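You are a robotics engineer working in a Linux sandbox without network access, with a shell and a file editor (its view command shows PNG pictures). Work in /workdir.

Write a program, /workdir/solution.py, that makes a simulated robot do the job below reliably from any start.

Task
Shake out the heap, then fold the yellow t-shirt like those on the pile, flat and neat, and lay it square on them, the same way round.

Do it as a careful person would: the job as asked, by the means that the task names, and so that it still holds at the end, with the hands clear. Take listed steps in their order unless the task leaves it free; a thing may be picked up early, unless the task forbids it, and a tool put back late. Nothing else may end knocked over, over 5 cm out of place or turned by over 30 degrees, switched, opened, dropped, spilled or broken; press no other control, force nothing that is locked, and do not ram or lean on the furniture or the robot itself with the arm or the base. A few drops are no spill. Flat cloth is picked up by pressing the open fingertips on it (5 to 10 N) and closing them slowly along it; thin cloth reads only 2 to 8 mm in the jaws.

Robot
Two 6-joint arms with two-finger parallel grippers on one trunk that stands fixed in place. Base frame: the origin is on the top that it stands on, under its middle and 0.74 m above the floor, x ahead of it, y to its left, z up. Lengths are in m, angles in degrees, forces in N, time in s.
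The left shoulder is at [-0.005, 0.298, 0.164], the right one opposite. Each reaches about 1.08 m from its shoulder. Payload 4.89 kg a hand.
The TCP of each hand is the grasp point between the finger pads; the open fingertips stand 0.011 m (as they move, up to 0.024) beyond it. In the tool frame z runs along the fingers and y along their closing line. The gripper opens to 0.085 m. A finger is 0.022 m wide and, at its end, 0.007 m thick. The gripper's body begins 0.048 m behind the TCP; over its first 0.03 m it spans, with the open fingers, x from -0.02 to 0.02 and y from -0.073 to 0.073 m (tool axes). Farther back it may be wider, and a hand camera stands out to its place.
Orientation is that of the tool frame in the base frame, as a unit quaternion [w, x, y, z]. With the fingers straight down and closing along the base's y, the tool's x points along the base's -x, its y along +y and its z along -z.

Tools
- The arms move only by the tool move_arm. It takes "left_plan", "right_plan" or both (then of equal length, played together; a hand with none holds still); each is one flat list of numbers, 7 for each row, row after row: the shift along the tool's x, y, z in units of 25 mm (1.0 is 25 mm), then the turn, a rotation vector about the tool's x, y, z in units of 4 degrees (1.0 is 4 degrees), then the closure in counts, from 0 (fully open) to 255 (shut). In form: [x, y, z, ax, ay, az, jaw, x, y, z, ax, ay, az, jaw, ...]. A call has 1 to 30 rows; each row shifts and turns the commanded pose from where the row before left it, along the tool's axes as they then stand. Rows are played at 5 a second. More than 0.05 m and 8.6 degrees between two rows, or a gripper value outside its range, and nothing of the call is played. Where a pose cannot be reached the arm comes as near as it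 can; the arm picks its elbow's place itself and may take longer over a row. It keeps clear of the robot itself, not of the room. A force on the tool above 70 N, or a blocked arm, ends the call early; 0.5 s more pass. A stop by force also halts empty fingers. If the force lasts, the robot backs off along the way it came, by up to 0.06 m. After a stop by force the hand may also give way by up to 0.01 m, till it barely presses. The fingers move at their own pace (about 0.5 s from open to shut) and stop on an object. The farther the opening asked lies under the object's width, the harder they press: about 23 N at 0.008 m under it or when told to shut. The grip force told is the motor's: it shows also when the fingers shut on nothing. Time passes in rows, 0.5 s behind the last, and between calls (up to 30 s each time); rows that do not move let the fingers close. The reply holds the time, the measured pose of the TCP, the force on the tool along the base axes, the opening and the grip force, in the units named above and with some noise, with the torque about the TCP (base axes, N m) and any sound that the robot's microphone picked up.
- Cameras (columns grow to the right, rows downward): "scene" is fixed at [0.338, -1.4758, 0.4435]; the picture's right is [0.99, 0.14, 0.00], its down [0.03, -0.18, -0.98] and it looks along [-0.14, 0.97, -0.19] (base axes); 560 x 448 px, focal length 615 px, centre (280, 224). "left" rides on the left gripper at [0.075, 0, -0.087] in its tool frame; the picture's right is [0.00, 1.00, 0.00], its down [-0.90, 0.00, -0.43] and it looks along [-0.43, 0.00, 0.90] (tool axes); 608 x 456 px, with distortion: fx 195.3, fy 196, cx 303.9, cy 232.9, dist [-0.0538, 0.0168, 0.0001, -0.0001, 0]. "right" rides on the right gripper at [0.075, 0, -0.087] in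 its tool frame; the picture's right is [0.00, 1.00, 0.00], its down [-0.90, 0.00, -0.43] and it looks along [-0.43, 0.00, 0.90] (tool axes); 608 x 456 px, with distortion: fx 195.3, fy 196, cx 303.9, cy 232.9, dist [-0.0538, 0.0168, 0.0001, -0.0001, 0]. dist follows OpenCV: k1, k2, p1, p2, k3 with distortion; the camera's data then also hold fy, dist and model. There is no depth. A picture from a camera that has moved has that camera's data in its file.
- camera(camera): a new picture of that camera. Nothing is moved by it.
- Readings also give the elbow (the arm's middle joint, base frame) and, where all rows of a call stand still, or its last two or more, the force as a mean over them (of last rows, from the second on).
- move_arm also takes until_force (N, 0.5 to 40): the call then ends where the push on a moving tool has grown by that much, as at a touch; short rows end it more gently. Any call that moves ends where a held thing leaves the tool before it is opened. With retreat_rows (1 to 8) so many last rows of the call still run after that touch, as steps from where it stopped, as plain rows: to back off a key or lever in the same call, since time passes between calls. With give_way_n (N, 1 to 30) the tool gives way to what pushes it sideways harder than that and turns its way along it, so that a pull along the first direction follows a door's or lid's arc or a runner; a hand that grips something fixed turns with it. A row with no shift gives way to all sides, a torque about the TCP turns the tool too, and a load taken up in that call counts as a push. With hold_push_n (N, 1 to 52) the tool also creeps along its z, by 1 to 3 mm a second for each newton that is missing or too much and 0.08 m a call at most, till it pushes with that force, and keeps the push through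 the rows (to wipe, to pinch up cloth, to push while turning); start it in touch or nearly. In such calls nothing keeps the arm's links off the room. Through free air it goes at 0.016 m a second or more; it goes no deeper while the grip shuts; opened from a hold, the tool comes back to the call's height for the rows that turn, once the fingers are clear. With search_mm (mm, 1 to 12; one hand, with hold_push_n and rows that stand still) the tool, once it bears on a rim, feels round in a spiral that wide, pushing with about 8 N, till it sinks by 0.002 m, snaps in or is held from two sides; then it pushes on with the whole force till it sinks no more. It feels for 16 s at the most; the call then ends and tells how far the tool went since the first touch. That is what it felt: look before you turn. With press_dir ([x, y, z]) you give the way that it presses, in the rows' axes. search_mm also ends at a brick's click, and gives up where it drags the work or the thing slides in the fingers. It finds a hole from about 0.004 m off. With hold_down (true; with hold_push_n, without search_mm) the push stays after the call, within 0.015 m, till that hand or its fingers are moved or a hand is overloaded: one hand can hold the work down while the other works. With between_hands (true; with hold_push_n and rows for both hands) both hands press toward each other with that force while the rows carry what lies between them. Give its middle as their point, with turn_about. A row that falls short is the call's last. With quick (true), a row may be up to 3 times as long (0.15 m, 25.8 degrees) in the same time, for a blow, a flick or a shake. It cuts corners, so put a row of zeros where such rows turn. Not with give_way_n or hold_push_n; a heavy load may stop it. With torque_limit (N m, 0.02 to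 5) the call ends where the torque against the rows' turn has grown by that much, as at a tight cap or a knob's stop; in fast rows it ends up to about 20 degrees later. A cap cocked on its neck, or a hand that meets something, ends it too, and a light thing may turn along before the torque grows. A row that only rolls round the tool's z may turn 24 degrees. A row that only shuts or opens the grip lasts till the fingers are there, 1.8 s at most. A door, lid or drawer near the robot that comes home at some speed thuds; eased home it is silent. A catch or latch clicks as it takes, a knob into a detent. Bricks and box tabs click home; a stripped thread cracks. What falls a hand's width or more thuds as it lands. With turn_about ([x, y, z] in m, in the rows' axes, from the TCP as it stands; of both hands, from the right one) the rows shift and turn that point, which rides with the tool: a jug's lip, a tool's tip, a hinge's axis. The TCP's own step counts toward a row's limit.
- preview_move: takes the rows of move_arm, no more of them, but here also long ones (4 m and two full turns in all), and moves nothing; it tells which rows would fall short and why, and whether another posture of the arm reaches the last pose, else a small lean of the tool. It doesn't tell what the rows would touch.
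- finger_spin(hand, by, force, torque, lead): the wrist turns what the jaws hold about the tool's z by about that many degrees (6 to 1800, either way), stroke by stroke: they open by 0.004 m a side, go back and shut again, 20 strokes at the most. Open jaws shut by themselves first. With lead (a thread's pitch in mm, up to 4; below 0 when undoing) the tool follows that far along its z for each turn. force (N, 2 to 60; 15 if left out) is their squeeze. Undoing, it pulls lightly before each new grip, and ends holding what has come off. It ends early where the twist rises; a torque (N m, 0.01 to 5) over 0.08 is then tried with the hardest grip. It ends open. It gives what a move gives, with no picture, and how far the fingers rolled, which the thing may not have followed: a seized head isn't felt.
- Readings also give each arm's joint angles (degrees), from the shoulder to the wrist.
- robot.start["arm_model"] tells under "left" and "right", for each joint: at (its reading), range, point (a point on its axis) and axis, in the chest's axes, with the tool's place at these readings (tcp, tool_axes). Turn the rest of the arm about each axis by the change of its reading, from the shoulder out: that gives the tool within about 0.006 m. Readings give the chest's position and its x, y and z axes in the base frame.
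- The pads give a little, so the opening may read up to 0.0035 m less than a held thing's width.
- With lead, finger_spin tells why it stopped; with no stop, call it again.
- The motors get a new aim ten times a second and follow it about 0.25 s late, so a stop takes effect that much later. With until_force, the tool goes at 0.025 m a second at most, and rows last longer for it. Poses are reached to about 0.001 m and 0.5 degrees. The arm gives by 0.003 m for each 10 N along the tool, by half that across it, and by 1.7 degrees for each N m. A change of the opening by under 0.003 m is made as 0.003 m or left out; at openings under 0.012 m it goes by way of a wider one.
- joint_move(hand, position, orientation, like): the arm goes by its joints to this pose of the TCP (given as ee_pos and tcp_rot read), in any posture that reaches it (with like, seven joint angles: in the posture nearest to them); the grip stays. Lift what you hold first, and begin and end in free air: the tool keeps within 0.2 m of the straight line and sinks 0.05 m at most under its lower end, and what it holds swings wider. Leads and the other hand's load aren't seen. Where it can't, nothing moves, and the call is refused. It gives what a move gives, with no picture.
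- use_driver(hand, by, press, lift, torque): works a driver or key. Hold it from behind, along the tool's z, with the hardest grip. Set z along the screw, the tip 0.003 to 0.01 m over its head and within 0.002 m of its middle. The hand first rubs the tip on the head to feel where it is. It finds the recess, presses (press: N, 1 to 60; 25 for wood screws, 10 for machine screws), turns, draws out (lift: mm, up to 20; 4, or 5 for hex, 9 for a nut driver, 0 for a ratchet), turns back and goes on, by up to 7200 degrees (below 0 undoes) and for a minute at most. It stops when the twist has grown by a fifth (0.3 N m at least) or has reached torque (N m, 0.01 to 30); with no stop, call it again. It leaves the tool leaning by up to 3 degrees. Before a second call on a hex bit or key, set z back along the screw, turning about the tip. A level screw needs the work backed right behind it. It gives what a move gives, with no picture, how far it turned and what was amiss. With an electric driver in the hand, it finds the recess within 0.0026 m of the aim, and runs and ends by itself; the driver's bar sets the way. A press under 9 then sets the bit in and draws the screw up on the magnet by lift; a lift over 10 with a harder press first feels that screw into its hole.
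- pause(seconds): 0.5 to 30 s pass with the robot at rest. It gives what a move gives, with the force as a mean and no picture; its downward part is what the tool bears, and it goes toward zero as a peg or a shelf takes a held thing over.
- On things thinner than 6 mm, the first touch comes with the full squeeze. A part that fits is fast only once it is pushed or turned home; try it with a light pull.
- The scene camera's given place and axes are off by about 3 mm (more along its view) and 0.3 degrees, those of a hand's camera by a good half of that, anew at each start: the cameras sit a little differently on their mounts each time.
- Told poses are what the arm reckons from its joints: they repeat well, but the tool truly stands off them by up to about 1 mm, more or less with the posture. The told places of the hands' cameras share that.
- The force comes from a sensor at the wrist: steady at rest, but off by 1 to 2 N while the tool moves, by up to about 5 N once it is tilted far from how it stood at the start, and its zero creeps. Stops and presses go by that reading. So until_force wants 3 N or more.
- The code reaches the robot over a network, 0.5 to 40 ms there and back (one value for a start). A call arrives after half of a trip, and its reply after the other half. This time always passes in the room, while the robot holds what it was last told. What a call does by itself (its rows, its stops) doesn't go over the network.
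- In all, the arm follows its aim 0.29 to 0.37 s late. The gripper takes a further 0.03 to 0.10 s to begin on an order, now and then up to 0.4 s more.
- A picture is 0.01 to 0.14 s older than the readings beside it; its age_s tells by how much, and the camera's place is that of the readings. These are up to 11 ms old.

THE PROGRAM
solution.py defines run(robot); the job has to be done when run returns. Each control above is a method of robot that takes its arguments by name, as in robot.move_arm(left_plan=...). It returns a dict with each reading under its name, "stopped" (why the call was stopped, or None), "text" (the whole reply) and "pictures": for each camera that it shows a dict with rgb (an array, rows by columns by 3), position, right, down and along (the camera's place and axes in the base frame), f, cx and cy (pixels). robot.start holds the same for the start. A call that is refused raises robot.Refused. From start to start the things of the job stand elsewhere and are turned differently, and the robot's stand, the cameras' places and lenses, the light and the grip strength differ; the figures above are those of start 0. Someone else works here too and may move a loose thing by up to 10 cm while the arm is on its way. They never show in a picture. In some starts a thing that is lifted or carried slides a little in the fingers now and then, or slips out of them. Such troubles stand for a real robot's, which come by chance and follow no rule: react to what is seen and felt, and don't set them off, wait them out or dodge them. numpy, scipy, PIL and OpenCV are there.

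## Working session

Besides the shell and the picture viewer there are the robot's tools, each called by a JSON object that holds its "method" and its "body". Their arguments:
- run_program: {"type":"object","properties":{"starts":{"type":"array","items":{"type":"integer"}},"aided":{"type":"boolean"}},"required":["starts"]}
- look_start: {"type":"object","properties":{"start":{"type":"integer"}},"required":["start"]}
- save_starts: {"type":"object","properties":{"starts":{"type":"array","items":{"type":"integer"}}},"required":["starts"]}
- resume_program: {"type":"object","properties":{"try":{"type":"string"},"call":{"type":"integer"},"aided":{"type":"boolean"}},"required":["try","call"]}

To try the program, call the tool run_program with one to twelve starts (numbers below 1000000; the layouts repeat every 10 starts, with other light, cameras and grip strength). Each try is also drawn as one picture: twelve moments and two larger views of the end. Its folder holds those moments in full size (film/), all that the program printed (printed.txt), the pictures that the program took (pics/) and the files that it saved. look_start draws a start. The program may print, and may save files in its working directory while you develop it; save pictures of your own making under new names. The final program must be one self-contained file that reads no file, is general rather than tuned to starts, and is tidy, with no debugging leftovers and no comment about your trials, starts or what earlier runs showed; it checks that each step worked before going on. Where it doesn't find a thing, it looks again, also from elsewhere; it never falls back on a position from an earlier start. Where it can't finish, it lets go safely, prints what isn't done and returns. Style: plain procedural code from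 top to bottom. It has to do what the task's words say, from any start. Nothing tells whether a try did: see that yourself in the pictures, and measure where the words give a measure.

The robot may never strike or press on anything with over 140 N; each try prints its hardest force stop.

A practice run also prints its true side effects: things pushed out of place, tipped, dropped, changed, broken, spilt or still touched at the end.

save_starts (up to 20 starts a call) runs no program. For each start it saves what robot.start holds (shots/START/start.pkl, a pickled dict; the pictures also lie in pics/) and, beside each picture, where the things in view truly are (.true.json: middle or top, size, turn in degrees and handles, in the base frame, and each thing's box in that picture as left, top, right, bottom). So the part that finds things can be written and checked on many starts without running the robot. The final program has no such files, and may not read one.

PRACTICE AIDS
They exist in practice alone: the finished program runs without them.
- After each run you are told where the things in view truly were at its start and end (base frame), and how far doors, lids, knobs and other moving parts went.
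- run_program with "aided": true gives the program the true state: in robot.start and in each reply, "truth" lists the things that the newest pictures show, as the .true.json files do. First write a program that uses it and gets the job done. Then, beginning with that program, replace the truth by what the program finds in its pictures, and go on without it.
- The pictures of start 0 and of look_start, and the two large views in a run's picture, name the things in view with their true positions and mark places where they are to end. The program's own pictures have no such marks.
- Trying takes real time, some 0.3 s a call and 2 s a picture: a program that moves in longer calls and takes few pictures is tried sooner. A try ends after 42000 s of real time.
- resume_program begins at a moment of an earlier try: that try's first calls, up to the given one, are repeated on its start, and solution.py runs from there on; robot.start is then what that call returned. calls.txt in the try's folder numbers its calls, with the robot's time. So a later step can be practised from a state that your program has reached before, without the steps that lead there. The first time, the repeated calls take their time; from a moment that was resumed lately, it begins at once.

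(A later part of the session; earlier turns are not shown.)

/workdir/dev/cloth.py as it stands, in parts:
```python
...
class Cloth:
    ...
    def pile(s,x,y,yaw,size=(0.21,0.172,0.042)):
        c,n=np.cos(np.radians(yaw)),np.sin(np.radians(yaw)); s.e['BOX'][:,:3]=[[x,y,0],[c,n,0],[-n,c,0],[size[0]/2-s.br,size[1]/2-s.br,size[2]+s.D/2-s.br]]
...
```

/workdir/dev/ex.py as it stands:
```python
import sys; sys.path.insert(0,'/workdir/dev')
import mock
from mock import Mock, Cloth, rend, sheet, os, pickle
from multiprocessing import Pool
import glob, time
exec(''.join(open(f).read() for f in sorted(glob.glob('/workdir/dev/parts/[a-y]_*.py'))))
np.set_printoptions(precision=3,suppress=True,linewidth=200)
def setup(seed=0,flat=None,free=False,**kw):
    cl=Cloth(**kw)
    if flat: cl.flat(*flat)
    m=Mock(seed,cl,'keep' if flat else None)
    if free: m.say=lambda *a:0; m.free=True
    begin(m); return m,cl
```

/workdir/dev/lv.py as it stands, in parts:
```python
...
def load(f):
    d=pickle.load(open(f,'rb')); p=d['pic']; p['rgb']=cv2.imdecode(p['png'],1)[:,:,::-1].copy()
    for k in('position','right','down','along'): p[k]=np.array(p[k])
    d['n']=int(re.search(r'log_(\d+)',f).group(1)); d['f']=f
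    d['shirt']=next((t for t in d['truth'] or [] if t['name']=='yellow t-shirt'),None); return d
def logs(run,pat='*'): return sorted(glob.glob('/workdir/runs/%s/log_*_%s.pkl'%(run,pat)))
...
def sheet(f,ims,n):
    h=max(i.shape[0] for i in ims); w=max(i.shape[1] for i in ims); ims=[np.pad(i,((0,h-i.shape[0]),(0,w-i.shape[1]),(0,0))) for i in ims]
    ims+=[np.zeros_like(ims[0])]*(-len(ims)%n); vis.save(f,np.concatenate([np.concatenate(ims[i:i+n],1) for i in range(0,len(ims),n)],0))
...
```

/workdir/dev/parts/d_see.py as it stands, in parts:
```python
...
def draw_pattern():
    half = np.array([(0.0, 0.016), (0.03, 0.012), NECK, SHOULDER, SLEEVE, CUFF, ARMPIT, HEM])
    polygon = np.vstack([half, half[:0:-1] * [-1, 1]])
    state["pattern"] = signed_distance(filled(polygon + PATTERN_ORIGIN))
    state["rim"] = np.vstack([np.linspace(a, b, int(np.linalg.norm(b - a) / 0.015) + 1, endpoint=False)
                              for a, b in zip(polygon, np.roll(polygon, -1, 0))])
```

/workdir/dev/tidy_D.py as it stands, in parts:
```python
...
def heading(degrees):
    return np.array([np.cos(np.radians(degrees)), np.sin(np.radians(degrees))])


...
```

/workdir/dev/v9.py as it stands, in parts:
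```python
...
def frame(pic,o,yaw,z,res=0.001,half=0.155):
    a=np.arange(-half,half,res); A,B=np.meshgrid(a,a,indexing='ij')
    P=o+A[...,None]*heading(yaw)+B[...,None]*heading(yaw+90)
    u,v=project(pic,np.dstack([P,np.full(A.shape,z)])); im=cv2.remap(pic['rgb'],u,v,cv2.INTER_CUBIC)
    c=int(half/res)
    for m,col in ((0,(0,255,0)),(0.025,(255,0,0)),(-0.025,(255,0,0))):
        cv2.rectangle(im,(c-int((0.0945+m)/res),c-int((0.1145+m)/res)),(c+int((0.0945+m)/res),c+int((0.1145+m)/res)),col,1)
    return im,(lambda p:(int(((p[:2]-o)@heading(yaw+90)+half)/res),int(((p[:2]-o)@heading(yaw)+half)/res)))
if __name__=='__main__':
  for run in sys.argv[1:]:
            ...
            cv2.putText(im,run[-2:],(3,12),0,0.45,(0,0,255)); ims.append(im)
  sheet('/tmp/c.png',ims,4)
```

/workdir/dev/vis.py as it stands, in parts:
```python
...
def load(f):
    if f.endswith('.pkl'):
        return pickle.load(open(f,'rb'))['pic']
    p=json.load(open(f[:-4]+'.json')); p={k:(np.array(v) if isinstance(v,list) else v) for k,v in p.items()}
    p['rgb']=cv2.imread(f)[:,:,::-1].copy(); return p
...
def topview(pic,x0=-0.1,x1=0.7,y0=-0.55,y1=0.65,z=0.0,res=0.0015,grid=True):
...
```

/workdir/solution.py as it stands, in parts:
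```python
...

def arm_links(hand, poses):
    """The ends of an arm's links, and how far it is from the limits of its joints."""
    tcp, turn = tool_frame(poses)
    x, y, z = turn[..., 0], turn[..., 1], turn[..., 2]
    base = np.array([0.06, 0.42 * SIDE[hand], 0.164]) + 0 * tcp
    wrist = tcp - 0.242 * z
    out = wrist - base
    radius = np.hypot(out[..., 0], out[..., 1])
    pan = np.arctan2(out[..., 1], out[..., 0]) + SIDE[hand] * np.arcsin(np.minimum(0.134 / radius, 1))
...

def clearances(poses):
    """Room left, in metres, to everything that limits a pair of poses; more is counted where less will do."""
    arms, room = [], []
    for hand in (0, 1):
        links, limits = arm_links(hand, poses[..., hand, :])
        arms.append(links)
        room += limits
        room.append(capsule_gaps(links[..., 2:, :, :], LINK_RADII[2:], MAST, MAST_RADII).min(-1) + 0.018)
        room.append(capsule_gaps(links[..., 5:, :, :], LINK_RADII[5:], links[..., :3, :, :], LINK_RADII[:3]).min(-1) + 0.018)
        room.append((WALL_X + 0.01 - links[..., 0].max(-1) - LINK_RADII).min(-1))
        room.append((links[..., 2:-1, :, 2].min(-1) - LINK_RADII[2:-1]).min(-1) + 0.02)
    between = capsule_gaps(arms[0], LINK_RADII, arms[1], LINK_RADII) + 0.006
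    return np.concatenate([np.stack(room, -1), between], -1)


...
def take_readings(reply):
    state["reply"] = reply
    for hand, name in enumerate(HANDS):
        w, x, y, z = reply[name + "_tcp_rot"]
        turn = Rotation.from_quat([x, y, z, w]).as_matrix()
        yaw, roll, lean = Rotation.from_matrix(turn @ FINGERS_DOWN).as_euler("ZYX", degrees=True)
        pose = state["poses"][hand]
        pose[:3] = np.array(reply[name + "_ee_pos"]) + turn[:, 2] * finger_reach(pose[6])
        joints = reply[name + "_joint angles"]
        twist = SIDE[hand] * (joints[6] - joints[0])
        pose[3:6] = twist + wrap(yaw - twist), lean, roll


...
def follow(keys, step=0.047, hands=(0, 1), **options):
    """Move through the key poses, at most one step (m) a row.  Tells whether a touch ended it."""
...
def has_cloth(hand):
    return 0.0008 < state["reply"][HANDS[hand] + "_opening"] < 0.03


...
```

View /tmp/a.png

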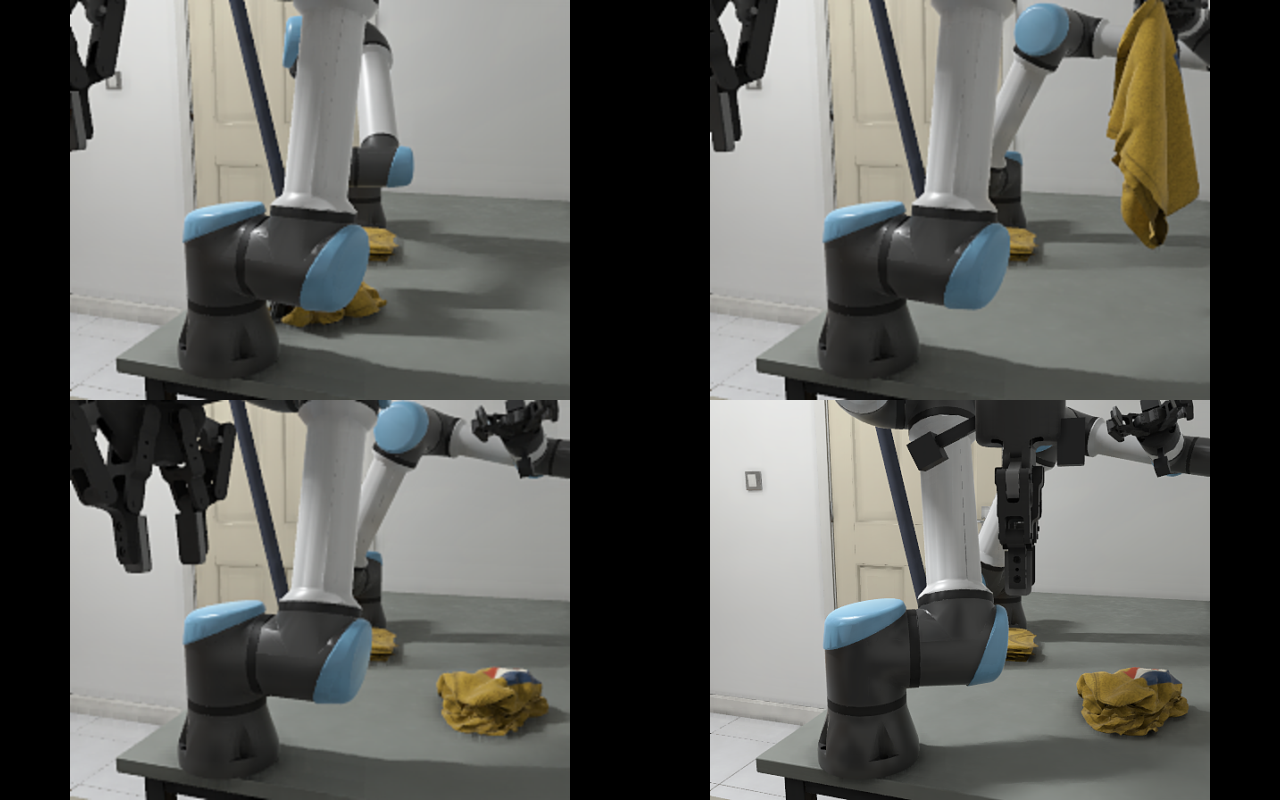

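```bash
cd /workdir/dev; cat > replay.py <<'E'
"""replay.py run: the program on the pictures of a try, with ideal arms"""
import sys,glob,json,numpy as np,cv2,pickle,kin
from scipy.spatial.transform import Rotation as Rot
np.set_printoptions(precision=3,suppress=True,linewidth=220)
class Done(BaseException): pass
def pic(f):
    d=json.load(open(f[:-3]+'json')); d={k:(np.array(v) if isinstance(v,list) else v) for k,v in d.items()}; d['rgb']=cv2.imread(f)[:,:,::-1].copy(); return d
class Ideal:
    class Refused(Exception): pass
    def __init__(s,run,limit):
        s.files=[f for f in sorted(glob.glob('/workdir/runs/%s/pics/*.png'%run)) if '/000_' not in f]; s.n=0; s.limit=limit
        s.q={h:kin.q0(h) for h in ('left','right')}; s.T={h:kin.fk(h,s.q[h])[:2] for h in s.q}; s.open={h:0.085 for h in s.q}; s.start=s.reply(); s.rows=[]
    def reply(s):
        r=dict(stopped=None,clock=0,text='')
        for h in s.q:
            x,y,z,w=Rot.from_matrix(s.T[h][1]).as_quat(); q=s.q[h]
            r.update({h+'_ee_pos':s.T[h][0],h+'_tcp_rot':[w,x,y,z],h+'_opening':s.open[h],h+'_joint angles':[q[0],q[1],0,*q[2:]]})
        return r
    def camera(s,camera):
        s.n+=1
        if not s.files: raise Done
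        return dict(pictures={camera:pic(s.files.pop(0))})
    def move_arm(s,**k):
        s.n+=1
        if s.n>s.limit: raise Done
        for h in s.q:
            for i,row in enumerate(np.reshape(k.get(h+'_plan',[]),(-1,7))):
                p,R=s.T[h]; p=p+R@row[:3]*0.025; R=R@Rot.from_rotvec(row[3:6]*4,degrees=True).as_matrix(); s.T[h]=p,R
                s.q[h],e=kin.follow(h,p,R,s.q[h],n=4); s.open[h]=max(0.004,0.085*(1-row[6]/255))
                s.rows.append((s.n,h,i+1,p,R,s.q[h].copy(),e))
        return s.reply()
if __name__=='__main__':
    g={}; exec(open('/workdir/runs/%s/solution.py'%sys.argv[1]).read(),g); m=Ideal(sys.argv[1],int(sys.argv[2]))
    play=g['play']
    def p2(rows,hands,**o):
        k=len(m.rows); r=play(rows,hands,**o)
        if m.n>=int(sys.argv[3]):
            for (n,h,i,p,R,q,e) in m.rows[k:]:
                if h!='left': continue
                L,lim=g['arm_links'](0,rows[i-1,0]); print(n,i,rows[i-1,0],'q',np.round(q),'knuckle',L[5,1],'fore',L[4,1],'sing %.2f'%(lim[3]/.3+.2),'room %.3f'%g['clearances'](rows[i-1]).min(),g['clearances'](rows[i-1]).argmin())
        return r
    g['play']=p2
    try: g['run'](m)
    except Done: pass
E
python replay.py 017_start84 11 10
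```

```text
10 1 [   0.078   -0.281    0.048 -140.418   -0.38   -27.333    0.   ] q [ 68.  32.  99. 139.  64. -71.] knuckle [ 0.158 -0.104  0.27 ] fore [ 0.259 -0.062  0.27 ] sing 0.90 room 0.044 27
10 2 [   0.077   -0.281    0.099 -138.486   -0.76   -39.196    0.   ] q [ 64.  28. 103. 141.  52. -71.] knuckle [ 0.184 -0.073  0.286] fore [ 0.282 -0.025  0.286] sing 0.79 room 0.058 28
10 3 [   0.077   -0.281    0.15  -136.553   -1.141  -51.058    0.   ] q [ 60.  25. 106. 145.  40. -71.] knuckle [ 0.204 -0.046  0.292] fore [0.298 0.008 0.292] sing 0.65 room 0.053 29
10 4 [   0.124   -0.265    0.201 -129.1     -1.136  -55.963    0.   ] q [ 54.  20. 110. 149.  36. -66.] knuckle [ 0.232 -0.006  0.317] fore [0.321 0.058 0.317] sing 0.59 room 0.083 29
10 5 [   0.17    -0.248    0.253 -121.647   -1.131  -60.869    0.   ] q [ 49.  15. 112. 153.  33. -59.] knuckle [0.256 0.031 0.339] fore [0.338 0.102 0.339] sing 0.54 room 0.103 3
10 6 [   0.217   -0.232    0.305 -114.194   -1.126  -65.774    0.   ] q [ 44.  11. 113. 159.  30. -51.] knuckle [0.279 0.062 0.358] fore [0.354 0.141 0.358] sing 0.50 room 0.090 3
10 7 [   0.263   -0.216    0.357 -106.74    -1.121  -70.68     0.   ] q [ 39.   9. 113. 168.  28. -41.] knuckle [0.301 0.087 0.374] fore [0.37  0.172 0.374] sing 0.47 room 0.081 3
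10 8 [  0.31   -0.199   0.409 -99.287  -1.116 -75.585   0.   ] q [ 34.   8. 112. 177.  28. -29.] knuckle [0.327 0.105 0.391] fore [0.388 0.195 0.391] sing 0.47 room 0.080 3
10 9 [  0.356  -0.183   0.461 -91.834  -1.111 -80.491   0.   ] q [ 31.   8. 109. 187.  29. -17.] knuckle [0.354 0.118 0.411] fore [0.41  0.211 0.411] sing 0.49 room 0.087 3
10 10 [  0.403  -0.167   0.513 -84.381  -1.106 -85.396   0.   ] q [ 28.   8. 105. 194.  33.  -7.] knuckle [0.381 0.127 0.435] fore [0.432 0.223 0.435] sing 0.54 room 0.102 3
10 11 [  0.449  -0.15    0.565 -76.928  -1.101 -90.302   0.   ] q [ 26.   9.  99. 198.  38.   0.] knuckle [0.406 0.132 0.463] fore [0.453 0.23  0.463] sing 0.61 room 0.124 3
10 12 [  0.449  -0.15    0.565 -76.928  -1.101 -90.302   0.   ] q [ 26.   9.  99. 198.  38.   0.] knuckle [0.406 0.132 0.463] fore [0.453 0.23  0.463] sing 0.61 room 0.124 3
10 13 [  0.449  -0.15    0.495 -76.928  -1.101 -90.302   0.   ] q [ 26.  12. 106. 209.  38.   0.] knuckle [0.406 0.132 0.393] fore [0.453 0.23  0.393] sing 0.61 room 0.124 3
10 14 [  0.449  -0.15    0.565 -76.928  -1.101 -90.302   0.   ] q [ 26.   9.  99. 198.  38.   0.] knuckle [0.406 0.132 0.463] fore [0.453 0.23  0.463] sing 0.61 room 0.124 3
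10 15 [  0.449  -0.15    0.495 -76.928  -1.101 -90.302   0.   ] q [ 26.  12. 106. 209.  38.   0.] knuckle [0.406 0.132 0.393] fore [0.453 0.23  0.393] sing 0.61 room 0.124 3
10 16 [  0.449  -0.15    0.565 -76.928  -1.101 -90.302   0.   ] q [ 26.   9.  99. 198.  38.   0.] knuckle [0.406 0.132 0.463] fore [0.453 0.23  0.463] sing 0.61 room 0.124 3
11 1 [  0.449  -0.139   0.553  95.124 171.076 -88.087   0.   ] q [ 20.  17.  92. 205.  17.   6.] knuckle [0.487 0.145 0.445] fore [0.524 0.248 0.445] sing 0.29 room 0.026 3
11 2 [  0.449  -0.128   0.542  87.175 163.252 -86.476   0.   ] q [ 18.  36.  45. 284.   4. 112.] knuckle [0.634 0.117 0.565] fore [0.668 0.22  0.565] sing 0.06 room -0.041 3
11 3 [  0.449  -0.118   0.53   79.226 155.429 -84.865   0.   ] q [ 18.  39.  35. 328.  18. 163.] knuckle [0.636 0.114 0.605] fore [0.671 0.217 0.605] sing 0.30 room -0.018 7
11 4 [  0.449  -0.107   0.519  71.278 147.605 -83.254   0.   ] q [ 20.  62.  -6. 315.  32. 167.] knuckle [0.682 0.076 0.59 ] fore [0.72  0.178 0.59 ] sing 0.52 room -0.067 7
11 5 [  0.449  -0.096   0.507  63.329 139.782 -81.643   0.   ] q [ 23.  64.  -6. 319.  44. 168.] knuckle [0.717 0.024 0.576] fore [0.76  0.124 0.576] sing 0.70 room -0.107 7
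11 6 [  0.449  -0.085   0.496  55.381 131.958 -80.032   0.   ] q [ 26.  66.  -6. 322.  56. 168.] knuckle [ 0.735 -0.037  0.564] fore [0.784 0.061 0.564] sing 0.84 room -0.131 7
11 7 [  0.449  -0.074   0.484  47.432 124.135 -78.421   0.   ] q [ 30.  68.  -6. 325.  68. 168.] knuckle [ 0.734 -0.1    0.553] fore [ 0.789 -0.006  0.553] sing 0.93 room -0.136 7
11 8 [  0.449  -0.063   0.473  39.484 116.311 -76.81    0.   ] q [ 34.  69.  -6. 327.  79. 167.] knuckle [ 0.712 -0.159  0.545] fore [ 0.774 -0.07   0.545] sing 0.99 room -0.134 0
11 9 [  0.449  -0.052   0.461  31.535 108.488 -75.199   0.   ] q [ 38.  70.  -6. 329.  91. 166.] knuckle [ 0.673 -0.21   0.539] fore [ 0.741 -0.125  0.539] sing 1.00 room -0.138 0
11 10 [  0.449  -0.041   0.449  23.586 100.664 -73.588   0.   ] q [ 43.  70.  -6. 330. 103. 165.] knuckle [ 0.618 -0.248  0.535] fore [ 0.693 -0.168  0.535] sing 0.97 room -0.128 0
11 11 [  0.449  -0.031   0.438  15.638  92.841 -71.978   0.   ] q [ 47.  69.  -6. 332. 115. 162.] knuckle [ 0.553 -0.267  0.534] fore [ 0.632 -0.193  0.534] sing 0.91 room -0.104 0
11 12 [  0.449  -0.02    0.426   7.689  85.018 -70.367   0.   ] q [ 51.  68.  -6. 334. 127. 159.] knuckle [ 0.48  -0.267  0.534] fore [ 0.565 -0.198  0.534] sing 0.81 room -0.067 0
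11 13 [  0.449  -0.009   0.415  -0.259  77.194 -68.756   0.   ] q [ 54.  64.  -2. 339. 138. 154.] knuckle [ 0.407 -0.244  0.536] fore [ 0.495 -0.18   0.536] sing 0.67 room -0.017 0
11 14 [  0.45    0.002   0.403  -8.208  69.371 -67.145   0.   ] q [ 57.  81. -42. 325. 150. 145.] knuckle [ 0.334 -0.196  0.536] fore [ 0.426 -0.136  0.536] sing 0.50 room 0.050 0
11 15 [  0.45    0.013   0.392 -16.156  61.547 -65.534   0.   ] q [ 58.  91. -70. 327. 161. 123.] knuckle [ 0.264 -0.116  0.525] fore [ 0.356 -0.059  0.525] sing 0.33 room 0.040 3
11 16 [  0.45    0.024   0.38  -24.105  53.724 -63.923   0.   ] q [ 58. 104. -99. 362. 165.  71.] knuckle [ 0.202 -0.016  0.455] fore [0.294 0.041 0.455] sing 0.26 room 0.018 3
11 17 [  0.45    0.035   0.369 -32.054  45.9   -62.312   0.   ] q [  56.  113. -113.  400.  155.   26.] knuckle [0.187 0.037 0.39 ] fore [0.277 0.098 0.39 ] sing 0.42 room 0.067 3
11 18 [  0.45    0.046   0.357 -40.002  38.077 -60.701   0.   ] q [  50.  114. -123.  407.  137.    7.] knuckle [0.187 0.096 0.377] fore [0.271 0.166 0.377] sing 0.68 room 0.130 8
11 19 [  0.45    0.056   0.346 -47.951  30.253 -59.09    0.   ] q [  40.  112. -130.  403.  113.   -4.] knuckle [0.197 0.163 0.376] fore [0.267 0.247 0.376] sing 0.92 room 0.130 8
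11 20 [  0.45    0.067   0.334 -55.899  22.43  -57.479   0.   ] q [  25.  108. -136.  393.   86.  -16.] knuckle [0.215 0.226 0.38 ] fore [0.262 0.324 0.38 ] sing 1.00 room 0.130 8
11 21 [  0.45    0.078   0.323 -63.848  14.606 -55.868   0.   ] q [  11.  104. -137.  379.   61.  -31.] knuckle [0.239 0.276 0.389] fore [0.259 0.383 0.389] sing 0.87 room 0.130 8
11 22 [  0.45    0.089   0.311 -71.797   6.783 -54.257   0.   ] q [   1.  102. -133.  361.   44.  -53.] knuckle [0.269 0.309 0.412] fore [0.27  0.418 0.412] sing 0.69 room 0.130 8
11 23 [  0.45    0.1     0.3   -79.745  -1.041 -52.646   0.   ] q [  -4.   99. -125.  341.   38.  -81.] knuckle [0.316 0.327 0.449] fore [0.309 0.436 0.449] sing 0.61 room 0.123 3
11 24 [  0.45    0.143   0.26  -80.898  -0.93  -48.344   0.   ] q [  -9.  100. -126.  333.   42.  -90.] knuckle [0.32  0.349 0.439] fore [0.303 0.457 0.439] sing 0.66 room 0.130 8
11 25 [  0.45    0.186   0.221 -82.05   -0.819 -44.043   0.   ] q [ -13.  103. -128.  328.   46.  -98.] knuckle [0.325 0.371 0.423] fore [0.3   0.477 0.423] sing 0.72 room 0.130 8
11 26 [  0.45    0.228   0.182 -83.202  -0.709 -39.742   0.   ] q [ -18.  106. -130.  326.   51. -105.] knuckle [0.331 0.392 0.403] fore [0.298 0.496 0.403] sing 0.78 room 0.130 8
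11 27 [  0.45    0.271   0.143 -84.355  -0.598 -35.44    0.   ] q [ -22.  111. -132.  327.   56. -110.] knuckle [0.337 0.412 0.38 ] fore [0.297 0.514 0.38 ] sing 0.83 room 0.130 8
11 28 [  0.45    0.314   0.103 -85.507  -0.488 -31.139   0.   ] q [ -25.  116. -134.  329.   61. -114.] knuckle [0.342 0.433 0.353] fore [0.296 0.531 0.353] sing 0.88 room 0.130 8
11 29 [  0.45    0.357   0.064 -86.66   -0.377 -26.837   0.   ] q [ -29.  121. -135.  333.   66. -118.] knuckle [0.347 0.452 0.323] fore [0.295 0.548 0.323] sing 0.91 room 0.130 8
11 30 [  0.45    0.4     0.025 -87.812  -0.266 -22.536   0.   ] q [ -32.  128. -137.  339.   71. -122.] knuckle [0.351 0.472 0.291] fore [0.294 0.564 0.291] sing 0.94 room 0.108 8
```

```bash
cd /workdir/dev; cat > v11.py <<'E'
"""last picture of unaided tries in the true pile's frame: v11.py batch start:x,y,yaw ..."""
from lv import *
from v9 import frame
from replay import pic
ims=[]
for a in sys.argv[2:]:
    s,p=a.split(':'); x,y,yaw=map(float,p.split(','))
    f=sorted(glob.glob('/workdir/runs/%s_start%s/pics/*_right.png'%(sys.argv[1],s)))[-1]
    im,_=frame(pic(f),np.array([x,y]),yaw+90,0.05); cv2.putText(im,s,(3,12),0,0.45,(0,0,255)); ims.append(im)
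sheet('/tmp/c.png',ims,4)
E
python v11.py 017 78:.147,.191,-111 79:.117,.197,-72 80:.151,.176,-105 81:.109,.188,-93 82:.09,.182,-95 83:.129,.205,-106 85:.123,.176,-81 86:.121,.205,-93 87:.122,.216,-76 88:.147,.191,-111 89:.115,.197,-72 && echo ok; wc -c ../runs/017_*/printed.txt
```

```text
ok
  0 ../runs/017_start78/printed.txt
  0 ../runs/017_start79/printed.txt
  0 ../runs/017_start80/printed.txt
  0 ../runs/017_start81/printed.txt
  0 ../runs/017_start82/printed.txt
  0 ../runs/017_start83/printed.txt
961 ../runs/017_start84/printed.txt
  0 ../runs/017_start85/printed.txt
  0 ../runs/017_start86/printed.txt
  0 ../runs/017_start87/printed.txt
  0 ../runs/017_start88/printed.txt
  0 ../runs/017_start89/printed.txt
961 total
```

View /tmp/c.png

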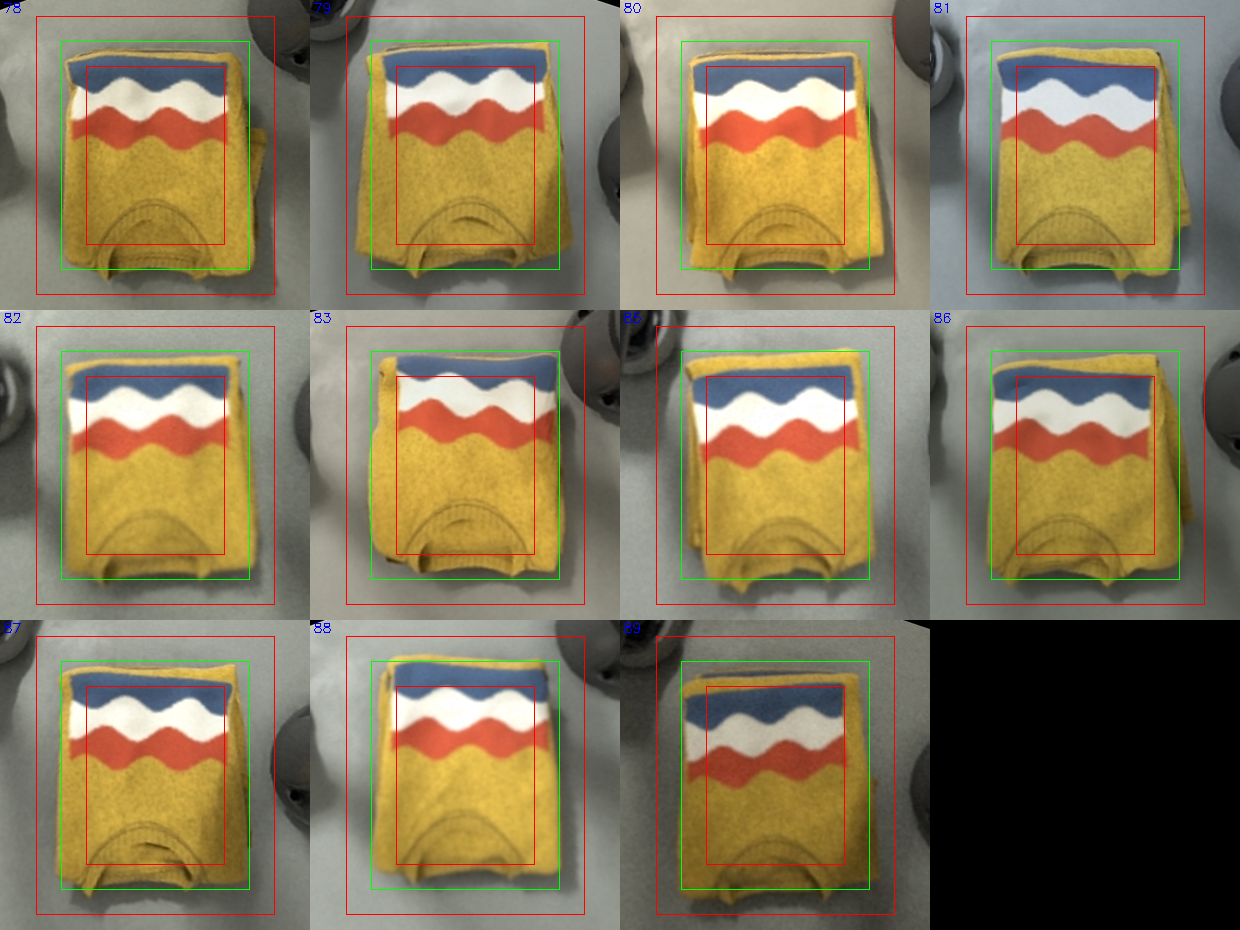

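```bash
cd /workdir/dev; cat > v12.py <<'E'
"""the last looks of unaided tries: flat, one side, strip, packet"""
from lv import *
from replay import pic
ims=[]
for run in sys.argv[1:]:
    P=[pic(f) for f in sorted(glob.glob('/workdir/runs/%s/pics/*.png'%run)) if '/000_' not in f]
    L=[p for p in P if p['position'][2]>0.47 and p['position'][0]>0.3][-4:]
    for p in L:
        im=vis.topview(p,0.12,0.68,-0.4,0.2,z=0.008,res=0.0018,grid=False); cv2.putText(im,run[-2:],(3,12),0,0.45,(0,0,255)); ims.append(im)
sheet('/tmp/a.png',ims,4)
E
python v12.py 017_start{78,81,86,79} && echo ok
```

```text
ok
```

View /tmp/a.png

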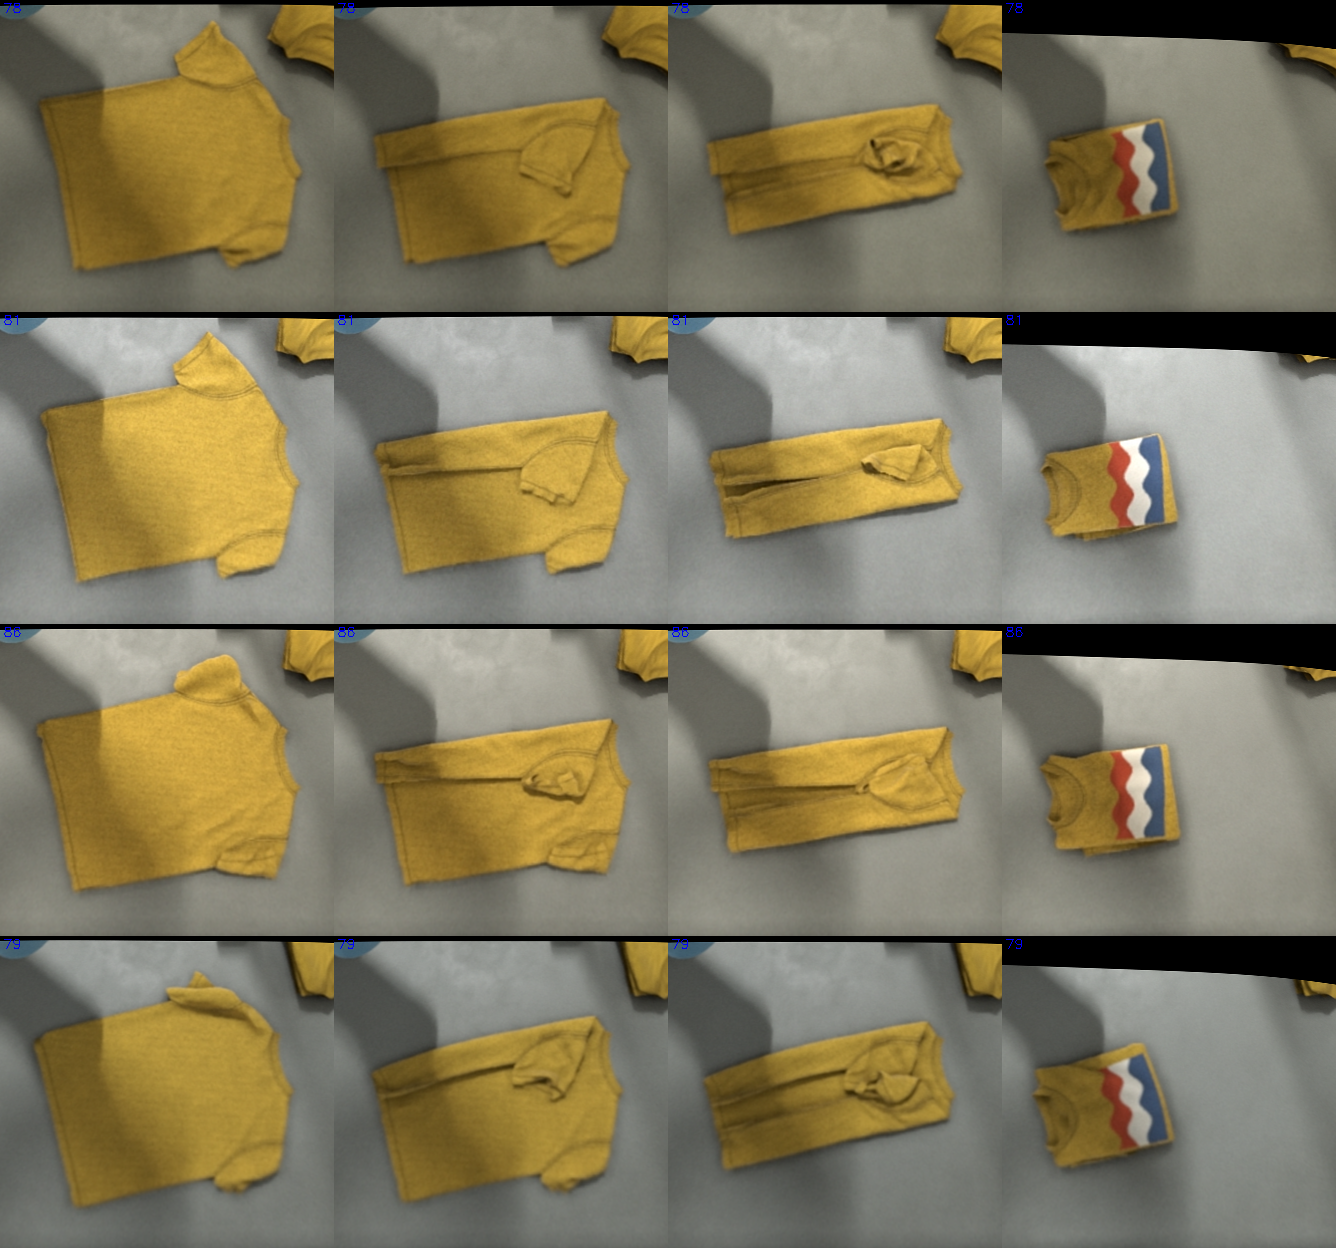

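```bash
cd /workdir/dev; cat > t40.py <<'E'
"""sleeve tips and hem corners through the folds"""
from lv import *
from ex import *
draw_pattern(); np.set_printoptions(precision=0)
for run in sys.argv[1:]:
    try: tr=open('/workdir/runs/%s/trace.txt'%run).read()
    except FileNotFoundError: continue
    fl=re.findall(r'#(\d+)\s+flat \[([^\]]*)\]',tr); m=re.findall(r'#(\d+)\s+one side \[([^\]]*)\]',tr); s=re.findall(r'#(\d+)\s+strip .* True',tr); p=re.findall(r'#(\d+)\s+packet .* True',tr)
    if not(m and s and p and fl): continue
    pose=np.array(m[-1][1].split(),float); R=np.array([heading(pose[2]-90),-heading(pose[2])]).T
    get=lambda n:load(glob.glob('/workdir/runs/%s/log_%03d_*'%(run,int(n)))[0])
    fl=[f for f in fl if int(f[0])<int(m[-1][0])]
    D=[get(n) for n in (fl[-1][0],m[-1][0],s[0],p[0])]
    C=[1e3*(np.array(d['shirt']['own_corners']+[d['shirt']['neck']])[:,:2]-pose[:2])@R for d in D]
    h=np.argsort(C[0][:2,0]); o=[*h,*(h+2),4]; 
    if C[0][o[2],0]>C[0][o[3],0]: o[2],o[3]=o[3],o[2]
    C=[c[o] for c in C]
    end=load(logs(run,'*')[-1]); pile=None
    for f in logs(run,'look_*')+logs(run,'packet_on*'):
        d=load(f)
        for t in d['truth'] or []:
            if t['name'].startswith('folded') and t['centre'][2]>0.02: pile=t
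        if d['shirt']: last=d['shirt']
    Rp=np.array([heading(pile['yaw']+180),heading(pile['yaw']+90)]).T
    E=(1e3*(np.array(last['own_corners']+[last['neck']])[:,:2]-pile['centre'][:2])@Rp)[o]
    f=lambda v:'%4.0f,%4.0f'%tuple(v)
    print(run[:3],run[-2:],'S- flat',f(C[0][2]),'one',f(C[1][2]),'strip',f(C[2][2]),'pk',f(C[3][2]),'end',f(E[2]),'| S+ flat',f(C[0][3]),'strip',f(C[2][3]),'pk',f(C[3][3]),'end',f(E[3]),'| hem',f(C[2][0]),f(C[2][1]),'neck %3.0f %3.0f %3.0f'%(C[2][4,0],C[3][4,0],E[4,0]))
E
python t40.py $(cd ../runs; ls -d 01[2-6]_*) 2>&1 | cut -c1-230
```

```text
014 54 S- flat -207, 102 one    6, 101 strip   14, 101 pk   -3, 301 end  -35,  43 | S+ flat  175, 102 strip   26, 118 pk   49, 411 end   16,  70 | hem  -36, 417   42, 429 neck  -7   5 -17
014 55 S- flat -216,  84 one   36,  88 strip   41,  92 pk   25, 354 end  -66, 111 | S+ flat  148, 109 strip   45, 110 pk   73, 263 end   82, -12 | hem  -37, 419   40, 420 neck  -1   9   5
014 56 S- flat -229,  92 one   44,  92 strip   56,  95 pk   47, 319 end   15,  23 | S+ flat  162,  93 strip   45,  92 pk   81, 333 end   73,  -4 | hem  -15, 423   40, 417 neck   6   9 -15
014 57 S- flat -174, 128 one  -21, 127 strip  -13, 129 pk  -77, 321 end  -98, -22 | S+ flat  117,  61 strip   10,  69 pk   70, 359 end   68,   9 | hem  -53, 423   36, 420 neck   4  -2   0
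014 58 S- flat -166,  73 one   -2,  69 strip   -3,  74 pk  -46, 325 end  -50,  12 | S+ flat  181,  87 strip   17, 109 pk   60, 373 end   51,  55 | hem   -6, 424   49, 421 neck  -2  12   1
014 59 S- flat -186,  83 one    7,  91 strip   16,  99 pk   30, 372 end  -16,  88 | S+ flat  168, 110 strip   21, 125 pk   71, 292 end   56,   9 | hem  -21, 425   43, 423 neck   9  24  12
014 60 S- flat -121,  73 one   -9,  77 strip   -2,  78 pk  -34, 325 end  -33,  -1 | S+ flat  180, 121 strip   39, 119 pk   88, 288 end   99, -25 | hem  -22, 425   42, 419 neck   4   4   5
014 62 S- flat -134,  69 one  -36,  88 strip  -14,  82 pk   13, 398 end   -2,  34 | S+ flat  167,  50 strip   19,  62 pk   25, 353 end   26,  -1 | hem  -39, 412   36, 419 neck  16  10  19
014 63 S- flat -129,  61 one   21,  68 strip   29,  73 pk   43, 374 end   10,  37 | S+ flat  196, 134 strip   24, 137 pk   93, 328 end   81, -19 | hem  -10, 425   55, 418 neck  -0  20   7
014 64 S- flat -159,  95 one  -22,  76 strip   -2,  75 pk  -15, 268 end  -24, -44 | S+ flat  184,  58 strip    5,  64 pk   35, 370 end   43,  48 | hem  -14, 425   28, 422 neck  11 -10 -18
016 66 S- flat -188,  97 one   27, 110 strip   35, 111 pk   38, 339 end   40,  43 | S+ flat  160, 103 strip   19,  94 pk   53, 322 end   56,  12 | hem  -21, 427   29, 422 neck   6   5  -0
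016 67 S- flat -226, 105 one   59, 112 strip   70, 115 pk   61, 340 end   55,  24 | S+ flat  180,  83 strip  -12,  97 pk   72, 318 end   75,  -5 | hem   -5, 436   10, 419 neck   4  -7 -18
016 68 S- flat -151,  64 one   22,  69 strip   36,  73 pk   24, 371 end   17,  63 | S+ flat  145, 106 strip   60, 120 pk   99, 322 end  100,  13 | hem  -22, 430   17, 418 neck   3 -12  -5
016 69 S- flat -130,  60 one   38,  67 strip   48,  71 pk   52, 380 end   52,  51 | S+ flat  207,  95 strip  -24,  98 pk   26, 344 end   34,  31 | hem   -8, 429   19, 425 neck  -2  -2  -8
016 70 S- flat -156,  54 one   35,  70 strip   45,  75 pk   42, 361 end   29,  53 | S+ flat  222,  70 strip  -39,  86 pk   66, 333 end   65,  21 | hem  -26, 417   31, 423 neck  -8  -3 -13
016 71 S- flat -161,  70 one   23,  74 strip   36,  76 pk   26, 381 end    6,  57 | S+ flat  159,  73 strip   28,  86 pk   28, 353 end   46,  40 | hem  -14, 429   11, 414 neck  15  -1  -8
016 72 S- flat -189, 109 one   18, 115 strip   25, 118 pk   23, 340 end   28,  32 | S+ flat  140, 118 strip   36, 119 pk   24, 331 end   32,  27 | hem  -22, 430   27, 422 neck  -2   0  -1
016 73 S- flat -122,  60 one   36,  74 strip   46,  77 pk   42, 378 end   47,  52 | S+ flat  164, 107 strip   24, 124 pk   25, 359 end   34,  40 | hem  -19, 427   24, 423 neck  -4 -11   4
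016 74 S- flat -147,  61 one   22,  80 strip   35,  84 pk   30, 370 end   21,  44 | S+ flat  170,  91 strip   14, 108 pk   23, 345 end   19,  26 | hem  -10, 434   22, 423 neck   8   2  -2
016 75 S- flat -169,  65 one   23,  67 strip   31,  71 pk   18, 389 end   20,  64 | S+ flat  171, 122 strip   16, 126 pk   30, 345 end   32,  23 | hem  -21, 428   27, 424 neck   0 -14  -8
016 76 S- flat -189,  74 one   42,  81 strip   51,  86 pk   45, 376 end   27,  59 | S+ flat  247, 100 strip  -56, 103 pk   81, 305 end   91,  -9 | hem  -31, 434   22, 425 neck  10   2  -9
016 77 S- flat -203,  87 one   47,  95 strip   62,  99 pk   61, 357 end   49,  47 | S+ flat  155, 104 strip   29, 118 pk   81, 292 end   84, -18 | hem  -20, 422   30, 420 neck   9  12   5
```

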